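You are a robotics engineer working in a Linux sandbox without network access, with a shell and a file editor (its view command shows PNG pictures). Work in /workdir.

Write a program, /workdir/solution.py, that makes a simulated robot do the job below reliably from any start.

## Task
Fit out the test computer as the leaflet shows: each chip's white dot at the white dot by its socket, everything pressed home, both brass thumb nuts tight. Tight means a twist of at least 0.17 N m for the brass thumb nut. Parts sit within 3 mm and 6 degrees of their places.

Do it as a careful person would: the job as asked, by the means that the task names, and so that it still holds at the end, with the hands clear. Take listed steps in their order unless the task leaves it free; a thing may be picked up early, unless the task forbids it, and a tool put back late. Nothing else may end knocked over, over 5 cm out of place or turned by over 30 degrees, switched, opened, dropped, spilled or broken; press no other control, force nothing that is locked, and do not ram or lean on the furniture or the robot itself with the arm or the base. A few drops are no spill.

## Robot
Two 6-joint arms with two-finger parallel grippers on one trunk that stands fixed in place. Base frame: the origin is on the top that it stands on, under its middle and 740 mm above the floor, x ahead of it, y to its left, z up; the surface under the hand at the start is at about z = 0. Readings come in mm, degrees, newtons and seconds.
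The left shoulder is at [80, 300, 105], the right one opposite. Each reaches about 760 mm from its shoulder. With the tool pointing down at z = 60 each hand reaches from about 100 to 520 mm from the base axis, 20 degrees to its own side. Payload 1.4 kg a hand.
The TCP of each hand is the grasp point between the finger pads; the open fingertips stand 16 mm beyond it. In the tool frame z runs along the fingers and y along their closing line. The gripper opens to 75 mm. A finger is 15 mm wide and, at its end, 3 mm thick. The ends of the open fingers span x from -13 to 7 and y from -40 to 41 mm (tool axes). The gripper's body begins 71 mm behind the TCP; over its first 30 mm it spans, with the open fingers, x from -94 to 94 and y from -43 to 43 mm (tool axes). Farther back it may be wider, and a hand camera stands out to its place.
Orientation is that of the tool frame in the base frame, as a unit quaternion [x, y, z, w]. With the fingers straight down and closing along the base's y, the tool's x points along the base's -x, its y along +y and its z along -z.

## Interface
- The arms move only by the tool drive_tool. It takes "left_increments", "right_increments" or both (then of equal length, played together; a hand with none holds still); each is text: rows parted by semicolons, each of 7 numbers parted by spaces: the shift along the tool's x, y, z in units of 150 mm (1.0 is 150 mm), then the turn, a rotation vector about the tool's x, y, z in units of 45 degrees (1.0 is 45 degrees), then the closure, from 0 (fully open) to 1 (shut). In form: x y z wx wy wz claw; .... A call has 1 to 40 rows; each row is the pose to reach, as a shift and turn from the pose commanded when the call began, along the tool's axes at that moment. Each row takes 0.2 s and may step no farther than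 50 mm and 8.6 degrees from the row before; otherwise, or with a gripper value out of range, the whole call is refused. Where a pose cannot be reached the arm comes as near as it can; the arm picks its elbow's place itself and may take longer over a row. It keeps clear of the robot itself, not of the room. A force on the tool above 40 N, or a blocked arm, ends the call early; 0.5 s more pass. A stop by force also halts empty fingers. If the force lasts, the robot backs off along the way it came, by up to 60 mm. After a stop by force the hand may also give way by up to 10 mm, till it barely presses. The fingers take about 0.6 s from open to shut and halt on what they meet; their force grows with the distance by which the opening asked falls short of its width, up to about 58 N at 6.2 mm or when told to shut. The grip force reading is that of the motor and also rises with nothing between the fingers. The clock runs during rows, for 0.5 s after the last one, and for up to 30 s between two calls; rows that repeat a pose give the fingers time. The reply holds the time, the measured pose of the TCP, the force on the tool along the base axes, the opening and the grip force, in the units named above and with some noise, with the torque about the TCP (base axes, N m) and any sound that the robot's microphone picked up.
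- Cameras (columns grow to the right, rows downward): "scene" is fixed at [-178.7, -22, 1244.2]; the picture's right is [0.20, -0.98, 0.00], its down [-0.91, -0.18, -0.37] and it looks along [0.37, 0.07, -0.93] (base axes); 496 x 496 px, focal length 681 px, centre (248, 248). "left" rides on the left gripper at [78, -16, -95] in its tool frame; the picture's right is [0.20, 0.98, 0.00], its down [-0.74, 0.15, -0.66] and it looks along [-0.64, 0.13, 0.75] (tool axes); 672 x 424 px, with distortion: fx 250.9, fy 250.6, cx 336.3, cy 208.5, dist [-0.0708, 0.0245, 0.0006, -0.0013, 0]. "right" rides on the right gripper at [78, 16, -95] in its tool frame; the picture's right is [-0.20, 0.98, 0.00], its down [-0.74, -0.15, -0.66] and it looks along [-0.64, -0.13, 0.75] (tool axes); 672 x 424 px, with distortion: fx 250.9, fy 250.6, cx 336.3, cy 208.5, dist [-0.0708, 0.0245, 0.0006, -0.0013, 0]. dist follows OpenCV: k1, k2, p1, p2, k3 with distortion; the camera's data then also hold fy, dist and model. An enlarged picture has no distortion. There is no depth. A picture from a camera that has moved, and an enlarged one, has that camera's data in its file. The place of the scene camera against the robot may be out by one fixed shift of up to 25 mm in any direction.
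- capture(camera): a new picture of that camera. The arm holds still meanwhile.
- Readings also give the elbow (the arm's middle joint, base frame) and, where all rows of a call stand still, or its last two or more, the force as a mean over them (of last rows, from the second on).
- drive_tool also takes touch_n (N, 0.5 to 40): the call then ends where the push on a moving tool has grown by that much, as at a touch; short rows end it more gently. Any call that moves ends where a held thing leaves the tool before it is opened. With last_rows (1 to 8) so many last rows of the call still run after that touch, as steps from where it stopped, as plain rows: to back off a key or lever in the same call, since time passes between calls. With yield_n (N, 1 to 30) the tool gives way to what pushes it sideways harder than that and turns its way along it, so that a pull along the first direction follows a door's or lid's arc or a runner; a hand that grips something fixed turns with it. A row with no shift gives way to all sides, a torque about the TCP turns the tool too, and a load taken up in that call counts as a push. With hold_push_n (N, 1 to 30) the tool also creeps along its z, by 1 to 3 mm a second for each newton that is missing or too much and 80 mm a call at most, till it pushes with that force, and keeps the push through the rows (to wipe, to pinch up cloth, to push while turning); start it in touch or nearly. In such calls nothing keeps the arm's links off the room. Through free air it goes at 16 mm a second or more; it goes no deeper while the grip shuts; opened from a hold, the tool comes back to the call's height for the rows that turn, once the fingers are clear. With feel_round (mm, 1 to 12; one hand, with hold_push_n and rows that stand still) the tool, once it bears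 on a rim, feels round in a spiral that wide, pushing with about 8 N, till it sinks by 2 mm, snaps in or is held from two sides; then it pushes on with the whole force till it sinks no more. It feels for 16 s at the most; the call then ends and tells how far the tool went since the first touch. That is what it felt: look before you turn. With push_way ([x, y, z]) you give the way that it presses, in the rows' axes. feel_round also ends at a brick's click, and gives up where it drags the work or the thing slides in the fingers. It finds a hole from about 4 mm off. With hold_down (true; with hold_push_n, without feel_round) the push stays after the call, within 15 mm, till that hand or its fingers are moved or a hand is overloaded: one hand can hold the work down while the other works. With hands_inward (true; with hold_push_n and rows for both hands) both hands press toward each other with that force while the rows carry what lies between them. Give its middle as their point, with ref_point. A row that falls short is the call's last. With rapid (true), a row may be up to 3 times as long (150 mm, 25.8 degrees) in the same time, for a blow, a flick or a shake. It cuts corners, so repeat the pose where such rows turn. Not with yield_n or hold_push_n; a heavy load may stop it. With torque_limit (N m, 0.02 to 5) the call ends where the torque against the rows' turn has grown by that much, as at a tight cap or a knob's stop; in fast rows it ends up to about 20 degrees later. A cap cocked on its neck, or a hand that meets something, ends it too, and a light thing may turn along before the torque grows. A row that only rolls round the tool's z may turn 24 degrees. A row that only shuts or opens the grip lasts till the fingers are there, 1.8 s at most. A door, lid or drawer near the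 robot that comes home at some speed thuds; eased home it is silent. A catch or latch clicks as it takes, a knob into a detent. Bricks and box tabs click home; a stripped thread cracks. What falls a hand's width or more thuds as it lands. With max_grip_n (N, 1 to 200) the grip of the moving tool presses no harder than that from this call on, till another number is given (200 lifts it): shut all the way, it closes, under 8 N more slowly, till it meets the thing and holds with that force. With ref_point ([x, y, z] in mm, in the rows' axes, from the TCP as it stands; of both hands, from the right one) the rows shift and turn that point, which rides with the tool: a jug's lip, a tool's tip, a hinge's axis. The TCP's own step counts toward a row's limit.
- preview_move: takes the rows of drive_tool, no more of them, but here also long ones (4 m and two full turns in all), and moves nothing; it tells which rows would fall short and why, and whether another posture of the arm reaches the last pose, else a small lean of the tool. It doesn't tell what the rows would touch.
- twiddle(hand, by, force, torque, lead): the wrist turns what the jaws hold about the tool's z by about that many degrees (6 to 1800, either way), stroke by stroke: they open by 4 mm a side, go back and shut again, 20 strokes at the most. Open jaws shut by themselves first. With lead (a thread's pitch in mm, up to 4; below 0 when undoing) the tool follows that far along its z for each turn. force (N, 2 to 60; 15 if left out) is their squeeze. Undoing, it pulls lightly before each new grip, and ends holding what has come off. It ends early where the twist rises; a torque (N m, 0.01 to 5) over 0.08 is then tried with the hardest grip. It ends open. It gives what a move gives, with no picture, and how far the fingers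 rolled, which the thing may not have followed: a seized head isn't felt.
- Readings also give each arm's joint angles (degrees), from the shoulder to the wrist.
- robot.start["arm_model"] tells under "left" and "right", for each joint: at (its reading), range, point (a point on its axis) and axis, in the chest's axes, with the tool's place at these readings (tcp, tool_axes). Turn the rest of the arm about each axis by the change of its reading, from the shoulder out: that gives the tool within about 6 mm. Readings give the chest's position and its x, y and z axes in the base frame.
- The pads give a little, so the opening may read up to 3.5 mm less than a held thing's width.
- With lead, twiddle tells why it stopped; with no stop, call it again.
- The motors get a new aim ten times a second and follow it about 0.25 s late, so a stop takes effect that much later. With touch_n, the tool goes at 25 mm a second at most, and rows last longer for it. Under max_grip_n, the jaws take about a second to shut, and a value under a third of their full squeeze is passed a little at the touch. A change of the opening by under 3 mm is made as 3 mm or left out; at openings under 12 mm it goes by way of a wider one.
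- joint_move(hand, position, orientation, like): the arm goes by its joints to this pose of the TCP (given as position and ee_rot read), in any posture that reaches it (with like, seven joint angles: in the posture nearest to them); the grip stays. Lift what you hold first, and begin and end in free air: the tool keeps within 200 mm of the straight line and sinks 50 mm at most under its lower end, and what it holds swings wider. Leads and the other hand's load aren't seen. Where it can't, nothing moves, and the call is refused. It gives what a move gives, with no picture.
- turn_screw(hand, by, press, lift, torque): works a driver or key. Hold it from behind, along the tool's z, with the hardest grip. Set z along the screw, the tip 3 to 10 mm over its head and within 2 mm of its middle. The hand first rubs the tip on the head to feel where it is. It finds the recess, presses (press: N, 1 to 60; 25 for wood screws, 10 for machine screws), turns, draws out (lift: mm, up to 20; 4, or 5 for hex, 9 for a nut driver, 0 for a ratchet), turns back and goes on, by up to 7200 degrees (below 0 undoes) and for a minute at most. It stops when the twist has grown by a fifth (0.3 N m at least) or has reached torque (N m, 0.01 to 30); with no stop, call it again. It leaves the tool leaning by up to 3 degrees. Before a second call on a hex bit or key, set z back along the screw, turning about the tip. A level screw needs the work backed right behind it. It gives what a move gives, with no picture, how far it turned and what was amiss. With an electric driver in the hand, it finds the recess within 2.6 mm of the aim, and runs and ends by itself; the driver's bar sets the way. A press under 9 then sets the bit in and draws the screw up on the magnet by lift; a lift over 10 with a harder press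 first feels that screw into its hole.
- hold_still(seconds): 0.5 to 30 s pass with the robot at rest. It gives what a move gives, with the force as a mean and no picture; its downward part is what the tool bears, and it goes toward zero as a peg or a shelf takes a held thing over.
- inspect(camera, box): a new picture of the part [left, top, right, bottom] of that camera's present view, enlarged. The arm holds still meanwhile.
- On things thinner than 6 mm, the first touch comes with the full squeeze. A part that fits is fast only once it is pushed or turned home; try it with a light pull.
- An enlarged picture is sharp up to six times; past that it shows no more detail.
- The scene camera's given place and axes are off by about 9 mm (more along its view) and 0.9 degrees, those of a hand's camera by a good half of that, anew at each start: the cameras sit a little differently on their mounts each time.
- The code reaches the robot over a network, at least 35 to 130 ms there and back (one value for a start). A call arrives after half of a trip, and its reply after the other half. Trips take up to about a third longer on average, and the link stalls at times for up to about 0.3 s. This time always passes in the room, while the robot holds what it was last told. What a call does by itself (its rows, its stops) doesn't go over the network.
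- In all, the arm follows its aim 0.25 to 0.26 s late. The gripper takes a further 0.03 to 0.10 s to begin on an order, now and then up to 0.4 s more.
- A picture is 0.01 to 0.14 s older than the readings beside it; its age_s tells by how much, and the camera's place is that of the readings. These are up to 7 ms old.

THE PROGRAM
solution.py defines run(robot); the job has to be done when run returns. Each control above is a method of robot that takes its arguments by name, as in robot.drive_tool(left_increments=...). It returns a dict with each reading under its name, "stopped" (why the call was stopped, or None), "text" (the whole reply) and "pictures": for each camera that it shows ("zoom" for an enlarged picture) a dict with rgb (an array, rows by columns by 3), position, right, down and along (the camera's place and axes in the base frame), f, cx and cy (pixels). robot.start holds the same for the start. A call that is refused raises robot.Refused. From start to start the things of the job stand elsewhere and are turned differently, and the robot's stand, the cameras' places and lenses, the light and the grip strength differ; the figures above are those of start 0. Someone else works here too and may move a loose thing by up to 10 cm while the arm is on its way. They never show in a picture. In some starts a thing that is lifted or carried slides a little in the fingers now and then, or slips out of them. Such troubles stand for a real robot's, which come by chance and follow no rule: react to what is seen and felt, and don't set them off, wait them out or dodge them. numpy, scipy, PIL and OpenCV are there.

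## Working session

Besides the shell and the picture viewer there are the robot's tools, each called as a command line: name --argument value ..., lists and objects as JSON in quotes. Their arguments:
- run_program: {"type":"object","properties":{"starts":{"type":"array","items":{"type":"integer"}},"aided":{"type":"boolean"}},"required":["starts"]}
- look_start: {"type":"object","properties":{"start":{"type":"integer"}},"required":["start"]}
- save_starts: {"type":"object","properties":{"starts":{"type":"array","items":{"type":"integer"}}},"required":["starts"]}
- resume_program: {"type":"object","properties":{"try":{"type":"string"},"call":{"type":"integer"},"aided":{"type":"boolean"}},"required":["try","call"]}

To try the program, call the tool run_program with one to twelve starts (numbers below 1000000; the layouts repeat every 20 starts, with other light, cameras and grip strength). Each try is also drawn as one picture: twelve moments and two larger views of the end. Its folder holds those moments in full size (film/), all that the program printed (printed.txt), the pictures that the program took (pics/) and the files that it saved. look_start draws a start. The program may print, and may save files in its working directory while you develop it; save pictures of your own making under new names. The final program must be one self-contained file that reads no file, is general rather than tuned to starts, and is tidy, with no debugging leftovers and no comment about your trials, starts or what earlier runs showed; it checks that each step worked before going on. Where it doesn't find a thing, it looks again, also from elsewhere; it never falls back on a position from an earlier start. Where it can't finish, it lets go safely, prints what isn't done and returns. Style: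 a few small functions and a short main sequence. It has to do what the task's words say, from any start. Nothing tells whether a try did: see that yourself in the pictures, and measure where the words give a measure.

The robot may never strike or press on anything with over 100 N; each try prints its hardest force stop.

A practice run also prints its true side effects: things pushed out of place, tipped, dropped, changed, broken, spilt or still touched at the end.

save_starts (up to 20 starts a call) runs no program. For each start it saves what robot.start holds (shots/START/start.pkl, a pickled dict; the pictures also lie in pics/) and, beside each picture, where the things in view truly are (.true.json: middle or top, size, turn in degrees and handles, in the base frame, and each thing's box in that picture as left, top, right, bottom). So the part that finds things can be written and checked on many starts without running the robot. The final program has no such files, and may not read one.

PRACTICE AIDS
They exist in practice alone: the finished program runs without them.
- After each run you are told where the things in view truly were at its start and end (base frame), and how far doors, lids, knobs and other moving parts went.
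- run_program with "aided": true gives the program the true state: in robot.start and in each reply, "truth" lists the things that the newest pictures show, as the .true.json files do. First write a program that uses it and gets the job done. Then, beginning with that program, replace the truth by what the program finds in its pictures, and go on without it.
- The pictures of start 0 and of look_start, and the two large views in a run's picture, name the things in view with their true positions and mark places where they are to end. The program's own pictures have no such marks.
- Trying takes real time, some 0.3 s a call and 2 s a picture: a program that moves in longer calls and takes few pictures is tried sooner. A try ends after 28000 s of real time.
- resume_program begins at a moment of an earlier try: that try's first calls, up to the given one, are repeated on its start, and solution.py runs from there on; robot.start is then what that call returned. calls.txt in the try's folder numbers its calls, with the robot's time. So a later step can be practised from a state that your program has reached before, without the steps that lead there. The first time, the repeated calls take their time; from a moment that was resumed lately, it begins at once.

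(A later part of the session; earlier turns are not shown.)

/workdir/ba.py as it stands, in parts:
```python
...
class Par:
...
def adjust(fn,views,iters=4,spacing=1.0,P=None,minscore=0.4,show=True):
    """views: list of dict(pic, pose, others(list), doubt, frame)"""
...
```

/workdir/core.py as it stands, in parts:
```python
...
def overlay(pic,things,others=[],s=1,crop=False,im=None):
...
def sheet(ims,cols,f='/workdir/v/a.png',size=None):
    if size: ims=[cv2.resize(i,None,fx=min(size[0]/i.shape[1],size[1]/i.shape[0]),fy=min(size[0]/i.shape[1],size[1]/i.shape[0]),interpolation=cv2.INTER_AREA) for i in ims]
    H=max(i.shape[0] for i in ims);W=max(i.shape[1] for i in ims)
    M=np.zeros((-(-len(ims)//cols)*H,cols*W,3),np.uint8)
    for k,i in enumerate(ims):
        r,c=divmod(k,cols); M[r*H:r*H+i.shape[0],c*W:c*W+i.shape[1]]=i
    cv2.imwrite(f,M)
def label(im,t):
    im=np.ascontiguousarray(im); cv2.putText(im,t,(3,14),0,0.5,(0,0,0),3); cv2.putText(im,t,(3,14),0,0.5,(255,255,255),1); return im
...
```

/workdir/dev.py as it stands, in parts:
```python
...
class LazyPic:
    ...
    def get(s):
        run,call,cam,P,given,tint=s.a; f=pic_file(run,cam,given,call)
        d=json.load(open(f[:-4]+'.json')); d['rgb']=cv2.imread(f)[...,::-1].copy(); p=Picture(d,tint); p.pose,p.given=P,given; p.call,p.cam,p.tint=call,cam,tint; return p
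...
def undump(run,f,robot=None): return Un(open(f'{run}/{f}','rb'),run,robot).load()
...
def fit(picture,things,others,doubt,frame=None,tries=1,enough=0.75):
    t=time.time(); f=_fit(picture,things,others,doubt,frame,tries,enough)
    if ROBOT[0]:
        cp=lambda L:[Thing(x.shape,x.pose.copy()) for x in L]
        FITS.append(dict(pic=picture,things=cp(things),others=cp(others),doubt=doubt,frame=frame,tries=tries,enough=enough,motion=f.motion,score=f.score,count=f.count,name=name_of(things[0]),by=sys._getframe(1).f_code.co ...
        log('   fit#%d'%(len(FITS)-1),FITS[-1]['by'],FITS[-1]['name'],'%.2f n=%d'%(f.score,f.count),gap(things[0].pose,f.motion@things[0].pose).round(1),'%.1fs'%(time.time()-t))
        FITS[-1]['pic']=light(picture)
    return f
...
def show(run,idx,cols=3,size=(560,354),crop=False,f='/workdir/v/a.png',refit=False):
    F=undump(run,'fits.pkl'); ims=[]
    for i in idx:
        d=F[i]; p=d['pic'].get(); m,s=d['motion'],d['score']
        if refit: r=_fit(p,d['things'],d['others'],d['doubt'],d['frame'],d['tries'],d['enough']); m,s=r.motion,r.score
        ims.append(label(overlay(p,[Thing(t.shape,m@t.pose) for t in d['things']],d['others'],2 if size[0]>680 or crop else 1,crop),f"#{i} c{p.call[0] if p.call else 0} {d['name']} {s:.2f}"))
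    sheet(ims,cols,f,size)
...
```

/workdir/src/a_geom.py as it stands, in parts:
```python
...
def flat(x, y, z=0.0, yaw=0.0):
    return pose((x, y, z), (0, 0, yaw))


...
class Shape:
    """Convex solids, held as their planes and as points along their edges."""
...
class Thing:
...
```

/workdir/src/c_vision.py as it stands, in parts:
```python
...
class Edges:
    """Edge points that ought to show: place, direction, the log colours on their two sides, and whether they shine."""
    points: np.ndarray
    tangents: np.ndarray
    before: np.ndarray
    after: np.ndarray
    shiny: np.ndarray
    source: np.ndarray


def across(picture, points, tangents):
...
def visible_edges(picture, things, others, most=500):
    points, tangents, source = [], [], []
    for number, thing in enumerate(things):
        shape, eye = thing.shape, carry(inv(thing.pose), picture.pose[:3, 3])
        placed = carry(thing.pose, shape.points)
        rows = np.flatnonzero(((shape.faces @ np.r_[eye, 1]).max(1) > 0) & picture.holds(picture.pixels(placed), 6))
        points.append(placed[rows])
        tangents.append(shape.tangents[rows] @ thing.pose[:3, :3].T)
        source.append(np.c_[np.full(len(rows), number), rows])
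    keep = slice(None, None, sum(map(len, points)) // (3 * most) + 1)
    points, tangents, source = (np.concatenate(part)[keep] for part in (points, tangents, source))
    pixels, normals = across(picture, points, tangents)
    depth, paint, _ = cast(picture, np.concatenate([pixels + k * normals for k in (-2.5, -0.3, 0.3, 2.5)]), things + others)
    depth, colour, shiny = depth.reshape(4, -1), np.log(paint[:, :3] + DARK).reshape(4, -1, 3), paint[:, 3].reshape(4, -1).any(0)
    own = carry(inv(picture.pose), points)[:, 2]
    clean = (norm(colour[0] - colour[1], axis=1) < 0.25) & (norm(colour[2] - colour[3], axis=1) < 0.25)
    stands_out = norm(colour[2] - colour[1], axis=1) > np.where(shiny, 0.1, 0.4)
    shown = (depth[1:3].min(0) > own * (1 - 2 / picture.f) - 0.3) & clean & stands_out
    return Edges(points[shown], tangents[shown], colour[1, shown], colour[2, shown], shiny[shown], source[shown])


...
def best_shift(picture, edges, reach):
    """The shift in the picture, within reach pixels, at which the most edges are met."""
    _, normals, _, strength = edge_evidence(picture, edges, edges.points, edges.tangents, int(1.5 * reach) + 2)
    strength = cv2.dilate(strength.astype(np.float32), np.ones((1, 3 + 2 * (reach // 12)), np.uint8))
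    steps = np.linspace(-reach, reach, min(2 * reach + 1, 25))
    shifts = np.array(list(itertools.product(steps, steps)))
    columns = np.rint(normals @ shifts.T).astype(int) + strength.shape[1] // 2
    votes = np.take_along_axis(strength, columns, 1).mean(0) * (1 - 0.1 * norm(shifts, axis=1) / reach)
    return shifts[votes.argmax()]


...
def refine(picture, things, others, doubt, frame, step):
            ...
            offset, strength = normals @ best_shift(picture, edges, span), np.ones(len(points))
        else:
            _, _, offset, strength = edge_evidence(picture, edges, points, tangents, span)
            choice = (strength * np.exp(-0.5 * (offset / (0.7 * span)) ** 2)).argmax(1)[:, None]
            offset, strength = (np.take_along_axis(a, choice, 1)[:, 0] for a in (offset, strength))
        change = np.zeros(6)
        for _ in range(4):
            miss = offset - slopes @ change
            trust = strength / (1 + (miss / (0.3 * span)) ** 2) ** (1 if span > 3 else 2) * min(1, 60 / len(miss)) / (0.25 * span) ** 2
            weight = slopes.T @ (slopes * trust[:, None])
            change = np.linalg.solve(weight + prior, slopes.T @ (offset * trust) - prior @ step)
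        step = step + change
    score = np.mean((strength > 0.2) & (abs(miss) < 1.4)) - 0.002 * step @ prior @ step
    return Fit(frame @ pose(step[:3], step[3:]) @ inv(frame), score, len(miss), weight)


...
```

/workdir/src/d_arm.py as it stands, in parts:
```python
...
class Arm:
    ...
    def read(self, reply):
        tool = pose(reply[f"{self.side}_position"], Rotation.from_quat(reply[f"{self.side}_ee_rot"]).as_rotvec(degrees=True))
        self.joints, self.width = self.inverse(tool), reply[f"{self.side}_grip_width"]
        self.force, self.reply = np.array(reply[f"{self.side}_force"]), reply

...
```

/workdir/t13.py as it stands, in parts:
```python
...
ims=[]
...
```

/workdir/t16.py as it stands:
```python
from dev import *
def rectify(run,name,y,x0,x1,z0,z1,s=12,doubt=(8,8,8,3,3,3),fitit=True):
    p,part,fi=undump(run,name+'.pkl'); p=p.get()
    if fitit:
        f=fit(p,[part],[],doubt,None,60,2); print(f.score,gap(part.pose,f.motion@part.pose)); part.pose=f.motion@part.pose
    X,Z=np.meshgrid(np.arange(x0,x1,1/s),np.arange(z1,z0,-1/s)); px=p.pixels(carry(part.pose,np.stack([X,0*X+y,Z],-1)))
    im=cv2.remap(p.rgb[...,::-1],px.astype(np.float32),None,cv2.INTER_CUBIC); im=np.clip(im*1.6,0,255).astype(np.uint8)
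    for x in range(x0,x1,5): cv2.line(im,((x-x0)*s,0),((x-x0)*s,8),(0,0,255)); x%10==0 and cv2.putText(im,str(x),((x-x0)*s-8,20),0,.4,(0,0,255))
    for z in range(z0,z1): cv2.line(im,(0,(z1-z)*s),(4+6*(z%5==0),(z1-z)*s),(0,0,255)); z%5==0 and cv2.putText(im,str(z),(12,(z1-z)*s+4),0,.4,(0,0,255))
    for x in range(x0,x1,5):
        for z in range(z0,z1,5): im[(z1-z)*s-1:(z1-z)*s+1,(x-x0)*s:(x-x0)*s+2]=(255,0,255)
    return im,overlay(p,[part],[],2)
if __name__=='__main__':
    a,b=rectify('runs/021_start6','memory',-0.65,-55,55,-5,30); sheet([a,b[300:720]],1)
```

```bash
cd /workdir; grep -v 'fit#' runs/023*/log.txt | cut -c1-200;  grep  'fit#' runs/023*/log.txt | awk '{print $3,$4,$5,$6,$7,$8}' | tr '\n' ';'
```

```text
  56      0 PLAN ROM left [  1.    0.   19.8   0.  180.    0. ]
  64    147 gripped [ 0.62 -0.    0.55  0.   -0.23  0.  ] 15.1
  65    149 CHECKPOINT
  67    153 miss [ -2.03   0.03 -11.16  -0.02   0.21   0.08] in hand [ 1.19  0.26 -0.15  0.07 -0.16 -0.11]
  69    156 miss [-0.01  0.11 -0.02 -0.21  0.12 -0.32] in hand [ 1.21  0.37 -0.3   0.29 -0.04  0.31]
  69    156 CHECKPOINT
  70    158 down [-0.39  0.25  1.33  0.05 -0.12  0.4 ] [ 0.8 -2.2  3.7] [([277.0, -16.0, 21.0], [17.0, 26.0], -90.0, 1)]
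  71    160 push 8 [-0.65  0.25  0.44  0.05  0.04  0.32] [ 0.  -0.5 10.2] [0.01, 0.07, 0.0]
  72    162 push 12 [-1.16  0.15  0.04  0.05  0.04  0.32] [ 1.1 -0.8 15.1] [-0.04, 0.08, 0.01]
  73    163 push 16 [-1.11  0.22 -1.28  0.22  0.2   0.32] [-0.2  0.  17.6] [0.11, 0.16, 0.03]
  74    164 push 20 [-1.31  0.06 -1.56  0.06  0.21  0.32] [ 0.5 -2.4 21.7] [0.15, 0.26, 0.03]
  75    166 push 25 [-1.77 -0.07 -1.88  0.22  0.36  0.16] [-1.   0.4 25.6] [0.0, 0.18, 0.03]
  76    167 push 30 [-2.79  1.55 -4.29  0.55  0.68  0.17] [ 0.1 -2.  29.7] [0.09, 0.17, 0.0]
  77    169 relaxed [0.37 0.65 0.33 0.05 0.04 0.16] [ 1.4 -1.9  3.1]
  78    169 SLID 0.7573443527379002 0.8698847412251673
  78    169 left [-0.39  1.62  1.59  1.42  0.05 -0.16] [([207.0, 300.0, 16.0], [12.0, 20.0], 87.0, 0), ([277.0, -16.0, 20.0], [16.0, 24.0], -90.0, 0)]
  79    171 pull 3 [ 1.12  0.68  5.94 -0.24 -0.23  0.22] [ 1.4 -5.3 -0.1]
  80    173 pull 5 [ 0.84  1.16  8.32  0.   -0.32  0.06] [ 0.2  0.5 -0.7]
  84    179 pressed [-0.1   0.15  0.9   0.61 -0.15 -0.06] [([207.0, 300.0, 16.0], [12.0, 20.0], 87.0, 0), ([277.0, -16.0, 21.0], [17.0, 25.0], -90.0, 0)]
  84    179 PLAN video chip left [  1.    0.   19.8   0.  180.    0. ]
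  92    195 gripped [ 0.51 -0.   -0.13  0.    0.29  0.  ] 15.1
  93    197 CHECKPOINT
  95    204 miss [ -1.26   0.96 -12.54   0.08   0.43   0.11] in hand [ 0.69  0.44 -0.12 -0.2  -0.13 -0.47]
  97    207 miss [-0.03  0.07  0.19  0.16  0.32 -0.23] in hand [ 0.95  0.39 -0.15 -0.08 -0.11 -0.07]
  97    207 CHECKPOINT
  98    210 down [-0.02  0.    1.69  0.   -0.16  0.23] [ 0.3 -1.7  5.5] [([277.0, 46.0, 21.0], [17.0, 26.0], -90.0, 1)]
  99    211 push 8 [-0.59 -0.19  0.82 -0.24  0.09  0.23] [-3.9  1.5 12. ] [-0.08, 0.02, 0.09]
 100    213 push 12 [-1.1  -0.48 -0.19 -0.24  0.09  0.23] [ 1.5 -1.2 15.5] [-0.12, 0.12, 0.07]
 101    214 push 16 [-1.66 -0.78 -0.49 -0.23  0.25  0.15] [ 0.1 -0.9 18.2] [-0.11, 0.08, -0.01]
 102    215 push 20 [-1.6  -0.38 -0.88 -0.23  0.41  0.15] [-0.5 -0.9 21.4] [-0.12, 0.01, -0.04]
 103    216 push 25 [-2.31  0.58 -2.09 -0.07  0.41  0.23] [ 0.  -0.3 26.3] [-0.05, 0.1, 0.04]
 104    218 push 30 [-3.28  1.47 -5.44  0.43  0.89  0.16] [-0.3  1.7 28.7] [-0.2, -0.05, 0.0]
 105    220 relaxed [-0.15  0.08  0.42 -0.32  0.    0.23] [-1.1  2.2  3.4]
 106    220 SLID 0.6544119805128599 0.8219496068623018
 106    220 left [-0.23  1.12  1.18  1.53 -0.11  0.59] [([277.0, 46.0, 20.0], [16.0, 24.0], -90.0, 0)]
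 107    222 pull 3 [-0.62  0.94  1.43 -0.08 -0.1   0.25] [-0.1  1.6 -2.7]
 108    223 pull 6 [-0.51  1.34  1.83 -0.08 -0.1   0.25] [-0.9 -0.5 -5.2]
 112    229 pressed [-0.02  0.07 -0.12  0.56 -0.22  0.16] [([277.0, 46.0, 20.0], [16.0, 24.0], -90.0, 0)]
 112    229 PLAN clock chip left [  1.    0.   19.8   0.  180.    0. ]
 120    243 gripped [ 0.17  0.   -0.65 -0.    0.28  0.  ] 15.3
 121    245 CHECKPOINT
 123    247 miss [ -1.25  -1.68 -11.08   0.16  -0.3    0.32] in hand [ 1.16 -0.26  0.24  0.07  0.24 -0.66]
 126    252 SLID 0.35982530983091143 0.47941018131460295
 126    252 miss [ 0.81  1.04 -1.48  3.36 -0.17 -0.34] in hand [-0.  0. -0.  0.  0.  0.]
 129    258 miss [-0.11  0.77 -0.11  0.33 -0.41  0.19] in hand [ 0.12  0.06 -0.06  0.03  0.29 -0.01]
 131    261 miss [ 0.1   0.22  0.12  0.07 -0.15 -0.11] in hand [ 0.21  0.01 -0.03  0.01  0.27  0.2 ]
 131    261 CHECKPOINT
 132    265 down [ 0.05 -0.41  2.98 -0.24 -0.01  0.1 ] [ 0.2 -1.   6.8] [([237.0, 122.0, 24.0], [16.0, 31.0], -90.0, 4)]
 133    266 push 8 [-0.85 -1.14  2.2  -0.31  0.23  0.11] [ 0.1 -0.6 12.8] [-0.13, 0.09, -0.02]
 134    268 push 12 [-0.77 -1.08  1.91 -0.39  0.31  0.27] [-1.2 -0.6 16.9] [-0.16, 0.0, -0.03]
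 135    269 push 16 [-0.87 -1.18  1.71 -0.39  0.31  0.27] [-0.6 -0.7 21.3] [-0.21, 0.03, 0.01]
 136    270 push 20 [-1.3  -1.48  0.94 -0.64  0.4   0.35] [ 0.1  0.5 23.5] [-0.37, 0.12, 0.03]
 137    271 push 25 [-2.28 -0.47 -1.19 -0.3   0.87  0.45] [-1.8  0.4 28. ] [-0.35, 0.09, 0.03]
 138    272 push 30 [-4.04  0.11 -3.01 -0.06  1.28  0.23] [-0.2  3.4 30.4] [-0.37, 0.12, -0.03]
 139    274 relaxed [-0.4  -0.84  1.82 -0.56  0.15  0.35] [0.9 0.7 5. ]
 140    274 left [-0.15  0.36  2.04 -0.64 -0.18  0.3 ] [([237.0, 122.0, 23.0], [16.0, 30.0], -90.0, 2)]
 141    277 pull 3 [-0.29  1.89  2.7  -0.39  0.34  0.69] [-0.4  1.5 -2.8]
 142    278 pull 5 [-0.5   1.79  2.8  -0.4   0.35  0.61] [-0.4  0.9 -4.3]
 143    279 pull 7 [-0.39  1.89  2.9  -0.39  0.35  0.69] [ 0.5 -0.6 -5.1]
 144    280 pull 9 [-0.01  2.43  2.88 -0.31  0.42  0.86] [ 0.3  0.9 -7.5]
 145    281 pull 12 [-0.39  2.    3.1  -0.39  0.34  0.69] [ -1.1   1.5 -11.2]
 146    282 pull 15 [-0.28  1.98  5.79 -0.23  0.34  0.69] [ -0.5  -0.7 -10.7]
 147    284 pull 20 [ 1.12  2.75  8.59 -0.4  -0.14  0.51] [  1.6  -0.7 -12.1]
 151    291 pressed [ 0.12  0.01  0.29 -0.47  0.14  0.11] [([237.0, 122.0, 23.0], [16.0, 29.0], -90.0, 0)]
 151    291 PLAN heat sink left [  1.   0.  19.   0. 180.   0.]
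 160    309 gripped [-0.86  0.   -4.22 -0.    0.33 -0.  ] 18.4
 161    311 CHECKPOINT
 167    326 SLID 0.39913700071159813 0.5099881354588987
 167    326 miss [ -0.26   1.59 -11.84   0.81   0.68  -1.51] in hand [-0.  0. -0.  0. -0.  0.]
 172    335 miss [ 1.95  0.93 -1.28 -0.02  0.4   0.33] in hand [-0.49  0.1  -0.09 -0.03 -0.41 -0.1 ]
 177    344 miss [-0.06 -0.05 -1.04  0.   -0.32  0.37] in hand [-0.08  0.09 -0.06  0.03 -0.05 -0.56]
 177    344 CHECKPOINT
 178    347 down [ 0.93 -1.37  2.06 -0.33  0.16 -0.38] [ 0.4 -1.2  4.6] [([280.0, 46.0, 31.0], [24.0, 38.0], -91.0, 1)]
 179    349 push 8 [ 0.58 -1.5   1.02 -0.66  0.33 -0.46] [ 0.5  1.6 11. ] [-0.09, 0.11, 0.03]
 180    350 push 12 [ 0.34 -1.73  0.83 -0.74  0.41 -0.54] [-0.9  0.3 14.3] [-0.12, 0.13, 0.03]
 181    351 push 16 [ 0.06 -2.09  0.42 -0.65  0.33 -0.54] [ 0.  -0.3 18.5] [-0.14, 0.2, 0.02]
 182    352 push 20 [-0.31 -2.28  0.02 -0.65  0.49 -0.62] [ 0.8 -1.1 22.5] [-0.13, 0.26, 0.03]
 183    354 push 25 [-0.76 -1.58 -0.96 -0.65  0.65 -0.54] [ 0.1 -0.3 25.2] [-0.06, 0.28, 0.09]
 184    355 push 30 [-1.82 -0.39 -3.6  -0.23  1.05 -0.53] [ 0.5 -0.5 29.2] [-0.07, 0.28, 0.03]
 185    357 relaxed [ 0.76 -1.83  1.52 -0.74  0.09 -0.63] [ 3.  -3.4  5.8]
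 186    357 left [ 1.28 -0.82  1.74 -0.74  0.17  0.31] [([281.0, 46.0, 30.0], [24.0, 37.0], -91.0, 1)]
 187    360 pull 3 [ 0.79 -0.19  3.5  -0.33  0.42 -0.5 ] [-0.7  0.4 -1.6]
 188    361 pull 5 [ 2.02  0.53  7.74 -0.66 -0.06 -0.34] [-1.5  1.5 -1.9]
 192    367 pressed [-0.37  0.1  -0.41 -0.52 -0.97  0.22] [([283.0, 47.0, 30.0], [21.0, 39.0], -91.0, 10)]
fit#0 sight TRAY 0.59 n=307 [;fit#1 see_part ROM 0.81 n=138 [-3.7;fit#2 sight TRAY 0.51 n=351 [;fit#3 see_part ROM 0.83 n=140 [-0.2;fit#4 sight TRAY 0.50 n=323 [-0.;fit#5 see_part ROM 0.81 n=136 [-0.1;fit#6 sight BOARD 0.82 n=681 [-0.2;fit#7 see_held ROM 0.75 n=138 [;fit#8 see_held ROM 0.75 n=137 [;fit#9 sight BOARD 0.79 n=615 [;fit#10 see_held ROM 0.84 n=134 [;fit#11 see_held ROM 0.85 n=134 [;fit#12 sight BOARD 0.77 n=638 [;fit#13 see_held ROM 0.76 n=134 [;fit#14 see_held ROM 0.87 n=133 [;fit#15 sight BOARD 0.81 n=645 [-0.4;fit#16 body ROM 0.93 n=139 [-0.1;fit#17 sight TRAY 0.79 n=505 [;fit#18 see_part video chip 0.78 n=87;fit#19 sight TRAY 0.79 n=457 [;fit#20 see_part video chip 0.76 n=84;fit#21 sight TRAY 0.78 n=454 [;fit#22 see_part video chip 0.76 n=83;fit#23 sight BOARD 0.87 n=607 [-0.1;fit#24 see_held video chip 0.59 n=87;fit#25 see_held video chip 0.63 n=104;fit#26 sight BOARD 0.78 n=461 [;fit#27 see_held video chip 0.66 n=84;fit#28 see_held video chip 0.73 n=105;fit#29 sight BOARD 0.79 n=444 [-0.;fit#30 see_held video chip 0.65 n=103;fit#31 see_held video chip 0.82 n=86;fit#32 sight BOARD 0.86 n=483 [-0.6;fit#33 body video chip 0.89 n=93;fit#34 sight TRAY 0.74 n=461 [;fit#35 see_part clock chip 0.75 n=154;fit#36 sight TRAY 0.71 n=498 [-0.;fit#37 see_part clock chip 0.59 n=186;fit#38 sight TRAY 0.71 n=486 [;fit#39 see_part clock chip 0.60 n=172;fit#40 sight BOARD 0.60 n=1040 [-1.6;fit#41 see_held clock chip 0.34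 n=162;fit#42 see_held clock chip 0.44 n=161;fit#43 sight BOARD 0.59 n=1012 [;fit#44 see_held clock chip 0.36 n=162;fit#45 see_held clock chip 0.48 n=161;fit#46 sight BOARD 0.58 n=880 [;fit#47 see_held clock chip 0.47 n=161;fit#48 see_held clock chip 0.47 n=161;fit#49 sight BOARD 0.60 n=884 [;fit#50 see_held clock chip 0.49 n=160;fit#51 see_held clock chip 0.49 n=160;fit#52 sight BOARD 0.58 n=952 [-0.9;fit#53 see_held clock chip 0.48 n=159;fit#54 see_held clock chip 0.49 n=160;fit#55 sight BOARD 0.73 n=753 [-0.2;fit#56 body clock chip 0.60 n=165;fit#57 sight heat sink 0.50 n=371;fit#58 sight heat sink 0.52 n=340;fit#59 sight heat sink 0.47 n=353;fit#60 sight BOARD 0.87 n=659 [-1.5;fit#61 see_held heat sink 0.40 n=232;fit#62 see_held heat sink 0.51 n=235;fit#63 sight BOARD 0.85 n=557 [;fit#64 see_held heat sink 0.50 n=238;fit#65 see_held heat sink 0.51 n=241;fit#66 sight BOARD 0.85 n=554 [;fit#67 see_held heat sink 0.54 n=236;fit#68 see_held heat sink 0.49 n=240;fit#69 sight BOARD 0.87 n=519 [-0.3;fit#70 see_held heat sink 0.52 n=238;fit#71 see_held heat sink 0.49 n=253;fit#72 sight BOARD 0.82 n=504 [-0.9;fit#73 body heat sink 0.42 n=341;
```

```bash
cd /workdir; python -c "
from t16 import *
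p,part,fi=undump('runs/023_start6','sink.pkl'); p=p.get(); cv2.imwrite('v/b.png',cv2.resize(p.rgb[...,::-1],None,fx=2,fy=2,interpolation=cv2.INTER_CUBIC))
show('runs/023_start6',[57,59,62,67,73,4],cols=2,size=(672,424))"
```

```text
(no output)
```

View /workdir/v/b.png

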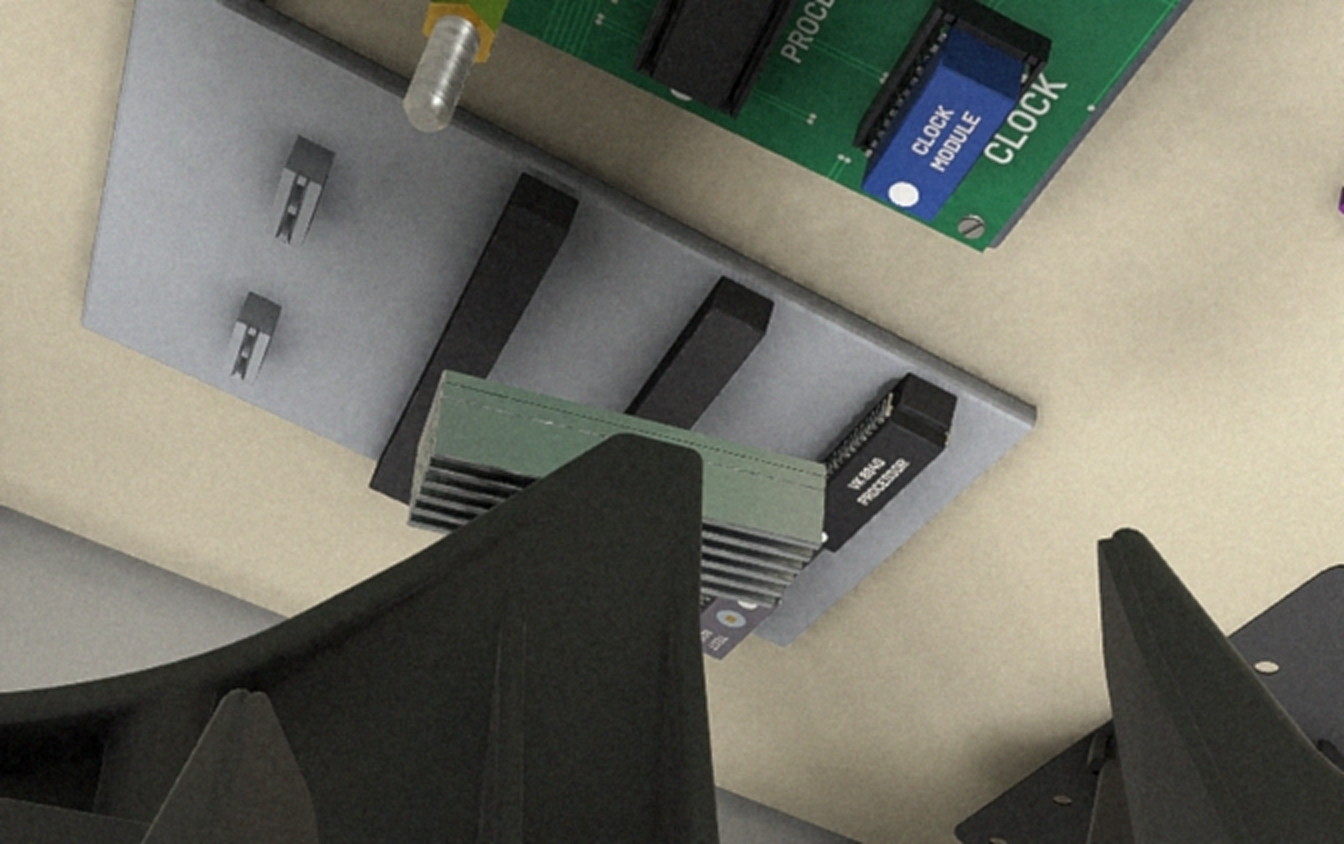

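View /workdir/v/a.png

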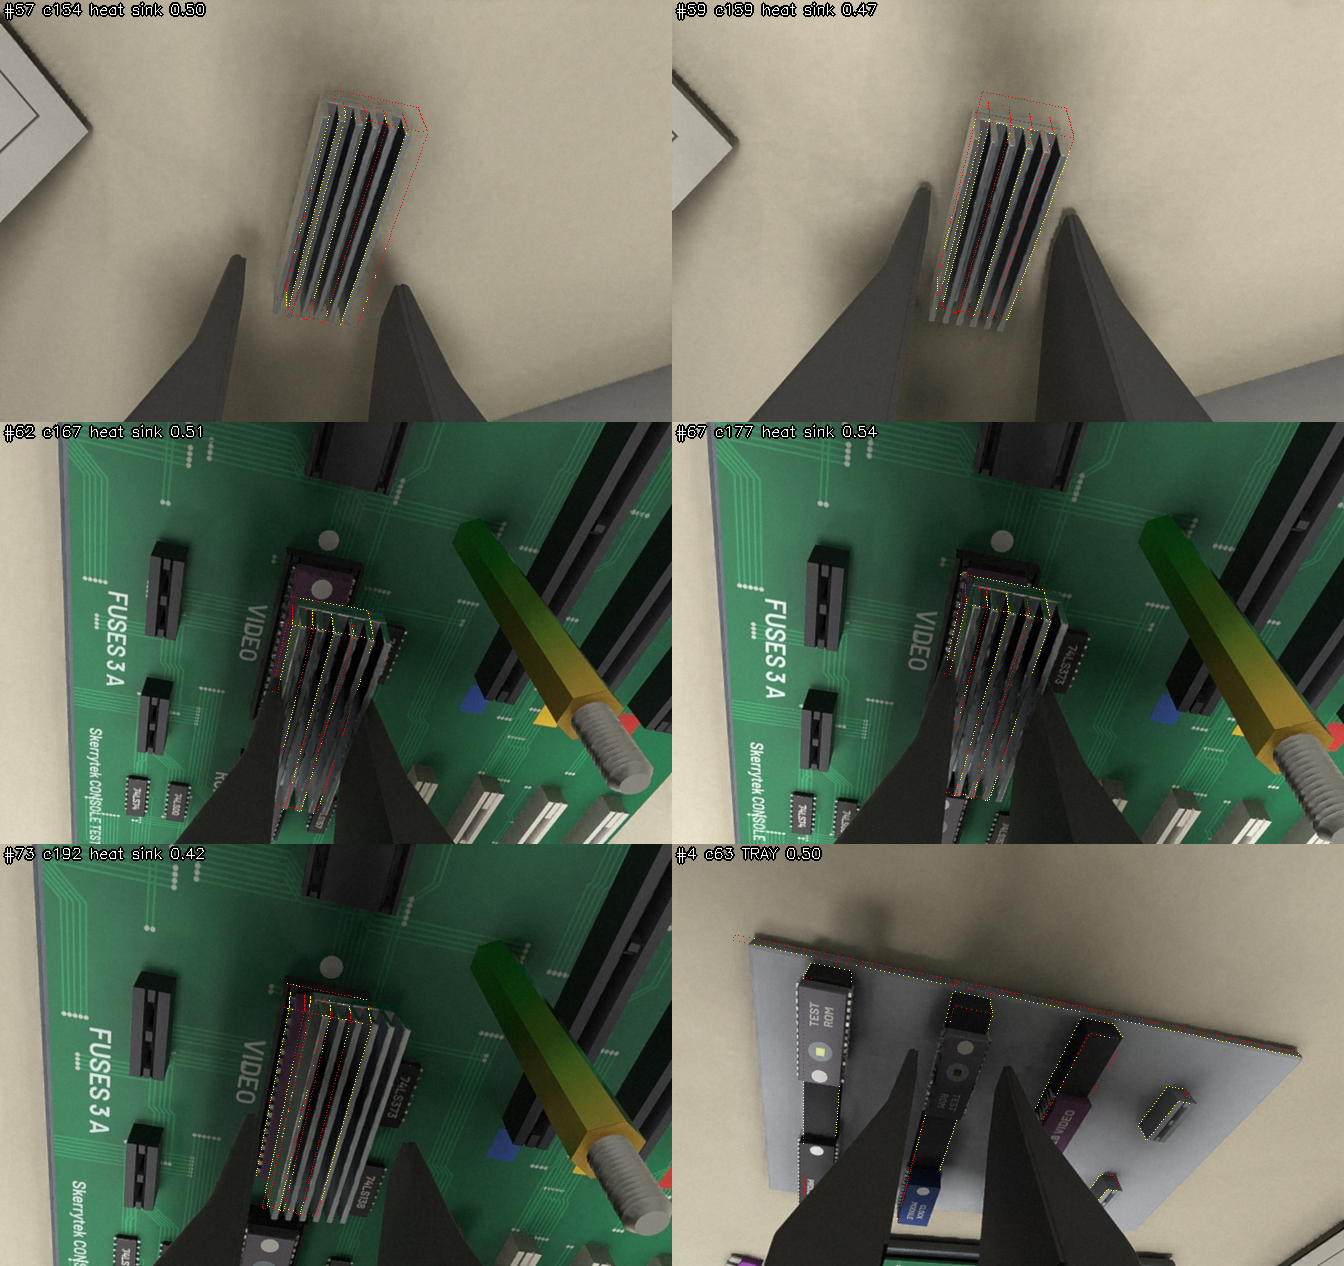

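```bash
cd /workdir; cat ba.py; sed -n 1,40p t13.py | cut -c1-260; python -c "
from dev import *
F=undump('runs/023_start6','fits.pkl'); ims=[]
for i,(a,b) in ((59,(230,80)),(73,(240,130)),(67,(240,130))):
    p=F[i]['pic'].get(); ims.append(cv2.resize(np.clip(p.rgb[b:b+270,a:a+200,::-1]*1.4,0,255).astype(np.uint8),None,fx=3,fy=3,interpolation=cv2.INTER_CUBIC))
sheet(ims,3)"
```

```text
from core import *
class Par:
    def __init__(s): s.v={}; s.v0={}; s.sig={}
    def __call__(s,n,v,sig=2.0):
        if n not in s.v: s.v[n]=s.v0[n]=float(v); s.sig[n]=sig
        return s.v[n]
def adjust(fn,views,iters=4,spacing=1.0,P=None,minscore=0.4,show=True):
    """views: list of dict(pic, pose, others(list), doubt, frame)"""
    P=P or Par(); [fn(P) if v.get('arg') is None else fn(P,v['arg']) for v in views]; names=list(P.v)
    for it in range(iters):
        cache={}
        def build(arg):
            if arg in cache: return cache[arg]
            g=(lambda P:fn(P)) if arg is None else (lambda P:fn(P,arg))
            sol=g(P); sh=Shape(sol,spacing); C0=[c for c,_ in sol]; dC=[]
            for n in names:
                P.v[n]+=0.01; dC.append([(c-c0)/0.01 for (c,_),c0 in zip(g(P),C0)]); P.v[n]-=0.01
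            # each sample moves as the blend of the two corners of its edge
            D=np.zeros((len(sh.points),len(names),3))
            for si,c in enumerate(C0):
                rows=np.flatnonzero(sh.owner==si)
                if not len(rows): continue
                rel=c[None]-sh.points[rows][:,None]; al=np.einsum('nkc,nc->nk',rel,sh.tangents[rows]); on=norm(rel-al[...,None]*sh.tangents[rows][:,None],axis=2)<1e-3
                a=np.where(on,al,1e9).argmin(1); b=np.where(on,al,-1e9).argmax(1); r=np.arange(len(rows)); t=(-al[r,a]/(al[r,b]-al[r,a]))[:,None]
                for k in range(len(names)): D[rows,k]=dC[k][si][a]*(1-t)+dC[k][si][b]*t
            cache[arg]=sh,D; return sh,D
        H=np.diag([1/P.sig[n]**2 for n in names]); g=H@np.array([P.v0[n]-P.v[n] for n in names]); sc=[]
        for v in views:
            sh,D=build(v.get('arg')); th=Thing(sh,v['pose']); pic=v['pic']; doubt=v.get('doubt',(5,5,5,3,3,3))
            v.setdefault('pose0',v['pose']); th.pose=v['pose0']
            f=fit(pic,[th],v.get('others',[]),doubt,pic.pose if v.get('cam') else None,6,0.85); th.pose=f.motion@th.pose
            v['pose']=th.pose; v['score']=f.score; v['thing']=th; sc.append(f.score)
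            if f.score<minscore: continue
            e=visible_edges(pic,[th],v.get('others',[]),2000); span=max(2,int(v.get('span',5))-it)
            px,n,off,st=edge_evidence(pic,e,e.points,e.tangents,span); ch=(st*np.exp(-.5*(off/(.7*span))**2)).argmax(1)[:,None]; off,st=(np.take_along_axis(a,ch,1)[:,0] for a in (off,st))
            loc=carry(inv(pic.pose),e.points); pull=np.c_[n,-(n*loc[:,:2]).sum(1)/loc[:,2]]*pic.f/loc[:,2:]; pull=pull@pic.pose[:3,:3].T@th.pose[:3,:3]
            Jp=np.c_[pull,np.radians(np.cross(carry(inv(th.pose),e.points),pull))]; Jg=np.einsum('nkc,nc->nk',D[e.source[:,1]],pull)
            w=st/(1+(off/(0.35*span))**2)*0.3
            A=Jp.T@(Jp*w[:,None])+np.diag(1/np.array(doubt,float)**2); Bm=Jp.T@(Jg*w[:,None])
            H+=Jg.T@(Jg*w[:,None])-Bm.T@np.linalg.solve(A,Bm); g+=Jg.T@(w*off)-Bm.T@np.linalg.solve(A,Jp.T@(w*off))
        d=np.linalg.solve(H,g)
        for n,x in zip(names,d): P.v[n]+=x
        if show: print('it',it,'mean score %.2f'%np.mean(sc),'used',sum(s>=minscore for s in sc),'/',len(sc),'max step %.2f'%abs(d).max())
    sd=np.sqrt(np.diag(inv(H)))
    if show: print('  '.join(f'{n}={P.v[n]:.2f}'+(f'(±{s:.1f})' if s>0.15 else '') for n,s in zip(names,sd)))
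    return P

def adjust_groups(fn,groups,iters,P,spacing=1.0,spans=(8,6,5,4,3,3,2,2,2,2)):
    """each group: dict(views=[dict(pic,arg,rel)], pose, pose0, doubt); thing pose in view = view.rel @ group.pose"""
    for g in groups:
        for v in g['views']: fn(P,v.get('arg'))
    names=list(P.v)
    for it in range(iters):
        cache={}
        def build(arg):
            if arg not in cache:
                sol=fn(P,arg); sh=Shape(sol,spacing); C0=[c for c,_ in sol]; dC=[]
                for n in names:
                    P.v[n]+=0.01; dC.append([(c-c0)/0.01 for (c,_),c0 in zip(fn(P,arg),C0)]); P.v[n]-=0.01
                D=np.zeros((len(sh.points),len(names),3))
                for si,c in enumerate(C0):
                    rows=np.flatnonzero(sh.owner==si)
                    if not len(rows): continue
                    rel=c[None]-sh.points[rows][:,None]; al=np.einsum('nkc,nc->nk',rel,sh.tangents[rows]); on=norm(rel-al[...,None]*sh.tangents[rows][:,None],axis=2)<1e-3
                    a=np.where(on,al,1e9).argmin(1); b=np.where(on,al,-1e9).argmax(1); r=np.arange(len(rows)); t=(-al[r,a]/(al[r,b]-al[r,a]))[:,None]
                    for k in range(len(names)): D[rows,k]=dC[k][si][a]*(1-t)+dC[k][si][b]*t
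                cache[arg]=sh,D
            return cache[arg]
        H=np.diag([1/P.sig[n]**2 for n in names]); gr=H@np.array([P.v0[n]-P.v[n] for n in names]); keep=[]; span=spans[min(it,len(spans)-1)]
        for g in groups:
            A=np.diag(1/np.array(g['doubt'],float)**2); d=inv(g['pose'])@g['pose0']; b=A@np.r_[d[:3,3],turn_of(d)]; Bm=np.zeros((6,len(names)))
            for v in g['views']:
                sh,D=build(v.get('arg')); pic=v['pic']; th=v['thing']=Thing(sh,v['rel']@g['pose'])
                e=visible_edges(pic,[th],v.get('others',[]),2000)
                if len(e.points)<5: v['score']=0; continue
                px,n,off,st=edge_evidence(pic,e,e.points,e.tangents,span); ch=(st*np.exp(-.5*(off/(.7*span))**2)).argmax(1)[:,None]; off,st=(np.take_along_axis(a,ch,1)[:,0] for a in (off,st))
                v['score']=np.mean((st>.2)&(abs(off)<1.3))
                loc=carry(inv(pic.pose),e.points); pull=np.c_[n,-(n*loc[:,:2]).sum(1)/loc[:,2]]*pic.f/loc[:,2:]; pull=pull@pic.pose[:3,:3].T@th.pose[:3,:3]
                Jp=np.c_[pull,np.radians(np.cross(carry(inv(th.pose),e.points),pull))]; Jg=np.einsum('nkc,nc->nk',D[e.source[:,1]],pull)
                w=st/(1+(off/(0.4*span))**2)*0.2
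                A+=Jp.T@(Jp*w[:,None]); Bm+=Jp.T@(Jg*w[:,None]); b+=Jp.T@(w*off); H+=Jg.T@(Jg*w[:,None]); gr+=Jg.T@(w*off)
            H-=Bm.T@np.linalg.solve(A,Bm); gr-=Bm.T@np.linalg.solve(A,b); keep.append((A,Bm,b))
        d=np.linalg.solve(H,gr)
        for n,x in zip(names,d): P.v[n]+=x
        for g,(A,Bm,b) in zip(groups,keep):
            s=np.linalg.solve(A,b-Bm@d); g['pose']=g['pose']@pose(s[:3],s[3:])
    print('score %.2f'%np.mean([v['score'] for g in groups for v in g['views']]),'step %.2f'%abs(d).max())
    sd=np.sqrt(np.diag(inv(H))); print('  '.join(f'{n}={P.v[n]:.2f}'+(f'(±{s:.1f})' if s>0.25 else '') for n,s in zip(names,sd)))
    return P
from dev import *
from ba import Par,adjust
V,C,B=undump('runs/016_start6','views.pkl')
def views(ns,T,doubt=(2,2,.5,.3,.3,1.5),others=[],arg=None): return [dict(pic=p.get(),pose=C@T,others=h+others,doubt=doubt,arg=arg) for m,p,h in V if m in ns]
def tray(P):
    return [box(0,0,0,P('t',4,1),P('w',122),P('l',198),GREY)]+[box(0,P('y',-70)+P('p',45,.01)*k,4,P('h',15.6),P('sl',120),P('sw',13),BLACK) for k in range(3)]+[box(s*P('fx',28),P('fy',63),4,P('fh',13),P('fl',22),P('fw',8),SLATE) for s in(-1,1)]
def rack(P):
    return [box(0,0,0,P('t',4,1),P('w',124),P('l',222),GREY)]+[box(0,P('y',-95)+28*k,4,P('h',15),P('sl',96),P('sw',7),GREY) for k in range(4)]+[box(0,P('cy',25)+34*k,4,P('ch',24),P('cl',108),P('cw',9),GREY) for k in range(3)]
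def chip(P,n):
    L,c={'proc':(50.8,BLACK),'video':(50.8,PLUM),'rom':(35.6,MAUVE),'clock':(30.5,BLUE)}[n]; k='c' if n=='clock' else ''
    L=P('L'+n,L,.3); top=P('top'+k,13 if k else 7.8,.3)
    return [box(0,0,P('bot',3.8,.3),top,L,P('W'+k,14),c),drum(-L/2+P('do',4),0,top,top+.05,P('dd',5.4),WHITE)]+[box(0,s*7.4,0,P('pin',6,.01),L-1.5,1.0,VAGUE) for s in(-1,1)]+([drum(P('wx',-3.5),0,top,top+.05,P('wd',7.5),(160,175,185,0))] if n=='rom' else [])
def sink(P):
    L,W,H,t,b=P('L',54,.3),P('W',19,.5),P('H',13,.3),P('t',1.4,.5),P('b',5,1)
    return [box(0,0,0,b,L,W,(70,72,75,1))]+[box(0,k*(W-t)/4,b,H,L,t,STEEL) for k in range(-2,3)]
def fuse(P):
    H=P('H',18.8,.4); fl=P('fl',16.4); b=P('b',6.5)
    return [box(0,0,b,fl,P('bw',17.6),P('bt',4,.5),VIOLET),box(0,0,fl,H,P('W',19.1,.1),P('T',5.1,.3),VIOLET)]+[box(s*P('bx',4.65),0,0,b,P('bl',5.2),.7,STEEL) for s in(-1,1)]
def bar(P):
    H=P('H',8,.3); return [box(0,0,0,H,P('L',118,.3),P('W',18),BLACK)]+[drum(s*P('hx',49,.3),0,H,H+.05,P('hd',7),(90,85,70,1)) for s in(-1,1)]
def nut(P):
    H=P('H',13,.3); return [drum(0,0,P('b',4),H,P('D',22,.3),BRASS,24),drum(0,0,0,P('b',4),P('d',13),BRASS,16),drum(0,0,H,H+.05,P('hd',6.2),(60,45,20,0))]
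def mem(P):
    t=P('t',1.3,.3); return [box(0,0,7,P('H',24,.3),P('L',89,.2),t,GREEN)]+[box((k-3.5)*P('p',10.6)+P('x',0),-t/2-P('ct',2.4,.5)/2,P('c0',9),P('c1',22),P('cl',8.4),P('ct',2.4),BLACK) for k in range(8)]
def card(P,c):
    t=P('t',1.6,.3); return [box(0,0,9,P('H',68,.3),P('L',100,.2),t,c),box(P('lx',-6),-t/2,P('l0',48),P('l1',59),P('ll',62),.1,WHITE)]+[box(P(f'x{i}',x),-t/2-1.3,P(f'z{z}',z)-P('ch',8.4)/2,P(f'z{z}',z)+P('ch',8.4)/2,P(f'l{i}',l),2.6,BLACK) for i,(x,z,l) in enu
ims=[]
def go(fn,vs,k=2,**kw):
    print(fn.__name__); P=adjust(fn,vs,5,0.6,show=False,**kw); print('  ',' '.join(f'{n}={v:.2f}' for n,v in P.v.items()),np.array([v['score'] for v in vs])); print('   pose',np.median([gap(v['pose0'],v['pose']) for v in vs if v['score']>.4],0))
    for v in vs[:k]: ims.append(overlay(v['pic'],[v['thing']],v['others'],2,True))
    return P,vs[0]['thing']
CH={'proc':flat(203,226,12,-93),'video':flat(295,262,12,87),'rom':flat(251,290,12,-93),'clock':flat(248,222,12,-93)}
hide=[Thing(Shape([box(0,0,0,8,52,16,VAGUE)],50),C@T) for T in list(CH.values())+[flat(207,300,12)@flat(0,0,0,87)]]
_,TR=go(tray,views(['tray','video','clock','rom','proc'],flat(248,262,0,-93)@flat(5,23),others=hide),1)
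go(chip,sum([views([n],T,others=[TR],arg=n) for n,T in CH.items()],[])[::-1],0); 
hide=[Thing(Shape([box(0,0,7,31,90,5,VAGUE)],50),C@flat(146+28*k,-208,0,-89)) for k in range(4)]+[Thing(Shape([box(0,0,7,75,100,5,VAGUE)],50),C@flat(266+34*k,-207,0,-89)) for k in range(3)]
_,RK=go(rack,views(['rack','mem','card','card3'],flat(240,-208,0,-89)@flat(3,0),others=hide),1)
go(sink,views(['sink'],flat(459,330,0,49)));go(fuse,views(['fuse'],flat(151,112,2.3,65)@pose(turn=(90,0,0))@flat(0,0,-9.4),doubt=(2,2,1,2,2,2))+views(['fuse'],flat(151,112,2.3,65)@pose(turn=(-90,0,0))@flat(0,0,-9.4),doubt=(2,2,1,2,2,2)),minscore=.55)
go(bar,views(['bar'],flat(451,63,0,92),others=[Thing(BOARD,B)]),1);go(nut,views(['nut'],flat(456,-52))+views(['nut2'],flat(434,-195)),1)
go(mem,views(['mem','rack'],flat(146,-208,7,-89),doubt=(2,2,.5,1.5,.3,1),others=[RK]+hide[1:]),2)
```

View /workdir/v/a.png

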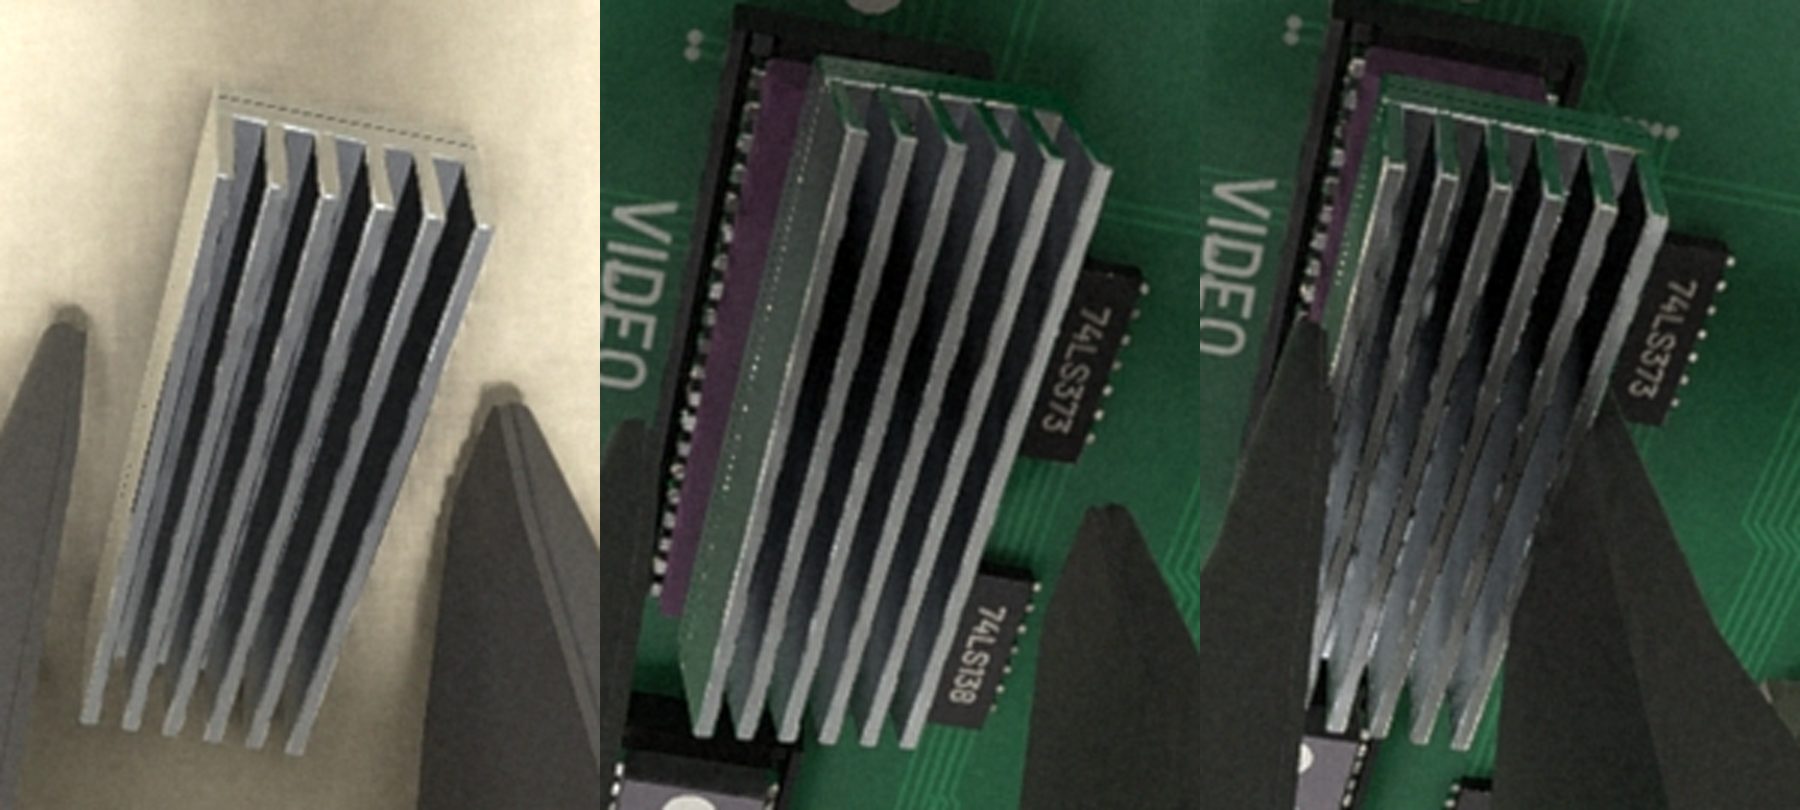

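```bash
cd /workdir; python - <<'E'
s=open('src/c_vision.py').read()
s=s.replace("""    shiny: np.ndarray
    source: np.ndarray
""","""    shiny: np.ndarray
    source: np.ndarray
    worth: np.ndarray
""").replace('''and whether they shine."""''','''whether they shine,
    and their worth, which is greater where few others run the same way."""''')
s=s.replace("""    return Edges(points[shown], tangents[shown], colour[1, shown], colour[2, shown], shiny[shown], source[shown])
""","""    worth = ((normals[shown] @ normals[shown].T) ** 8).sum(1) ** -0.5
    return Edges(points[shown], tangents[shown], colour[1, shown], colour[2, shown], shiny[shown], source[shown],
                 worth * len(worth) / max(worth.sum(), 1e-9))
""")
s=s.replace("votes = np.take_along_axis(strength, columns, 1).mean(0) * (","votes = edges.worth @ np.take_along_axis(strength, columns, 1) * (")
s=s.replace("trust = strength / (1 +","trust = edges.worth * strength / (1 +")
s=s.replace("score = np.mean((strength > 0.2) & (abs(miss) < 1.4))","score = np.mean(edges.worth * (strength > 0.2) * (abs(miss) < 1.4))")
open('src/c_vision.py','w').write(s)
E
cat > t18.py <<'E'
from dev import *
from ba import Par,adjust
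V,C,B=undump('runs/016_start6','views.pkl'); F=undump('runs/023_start6','fits.pkl')
def sink(P):
    L,W,H,t,b=P('L',54,.2),P('W',18.8,.3),P('H',13,.2),P('t',1.3,.5),P('b',5.5,1)
    return [box(0,0,0,b-1.2,L+.1,W+.1,VAGUE),box(0,0,b-1.2,b,L,W,STEEL)]+[box(0,(k-2.5)*(W-t)/5,b,H,L,t,STEEL) for k in range(6)]
vs=[dict(pic=p.get(),pose=C@flat(459,330,0,49),others=h,doubt=(3,3,.5,.3,.3,1.5)) for m,p,h in V if m=='sink']
sh=Shape(sink(Par()),.7)
for i in (57,58,59,67,73):
    d=F[i]; p=d['pic'].get(); T=d['motion']@d['things'][0].pose
    f=fit(p,[Thing(sh,T)],d['others'],(3,3,1.5,1,1,2) if i<73 else (3,3,2,6,1,2),None,40,2); print(i,f.score,gap(T,f.motion@T)); vs.append(dict(pic=p,pose=f.motion@T,others=d['others'],doubt=(1,1,1,.5,.5,.5)))
for v in vs[:-5]:
    f=fit(v['pic'],[Thing(sh,v['pose'])],v['others'],v['doubt'],None,40,2); v['pose']=f.motion@v['pose']; v['doubt']=(.5,.5,.5,.3,.3,.5); print(f.score)
P=adjust(sink,vs,5,0.6)
sheet([label(overlay(v['pic'],[v['thing']],v['others'],3,True),'%.2f'%v['score']) for v in vs[-8:]],4,size=(400,560))
E
python t18.py
```

```text
57 0.801361874479648 [ 2.82 -1.94  0.36 -0.6   0.16  0.15]
58 0.8947486577352977 [ 1.48 -0.16 -0.4  -1.22  0.47  0.32]
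59 0.8840968195152938 [ 2.24  0.27  3.26 -1.23  0.46  0.23]
67 0.6795181734480904 [ 2.82  0.79  1.    0.71 -0.13 -0.21]
73 0.8869649343996163 [ 5.59  1.61  4.3   0.54  7.43 -0.79]
0.7247717676103973
0.8327170655895175
0.84570607265037
0.7758335012618541
it 0 mean score 0.81 used 9 / 9 max step 0.36
it 1 mean score 0.84 used 9 / 9 max step 0.14
it 2 mean score 0.83 used 9 / 9 max step 0.07
it 3 mean score 0.83 used 9 / 9 max step 0.02
it 4 mean score 0.83 used 9 / 9 max step 0.01
L=53.61  W=18.96  H=12.92(±0.2)  t=1.38  b=4.93(±0.2)
```

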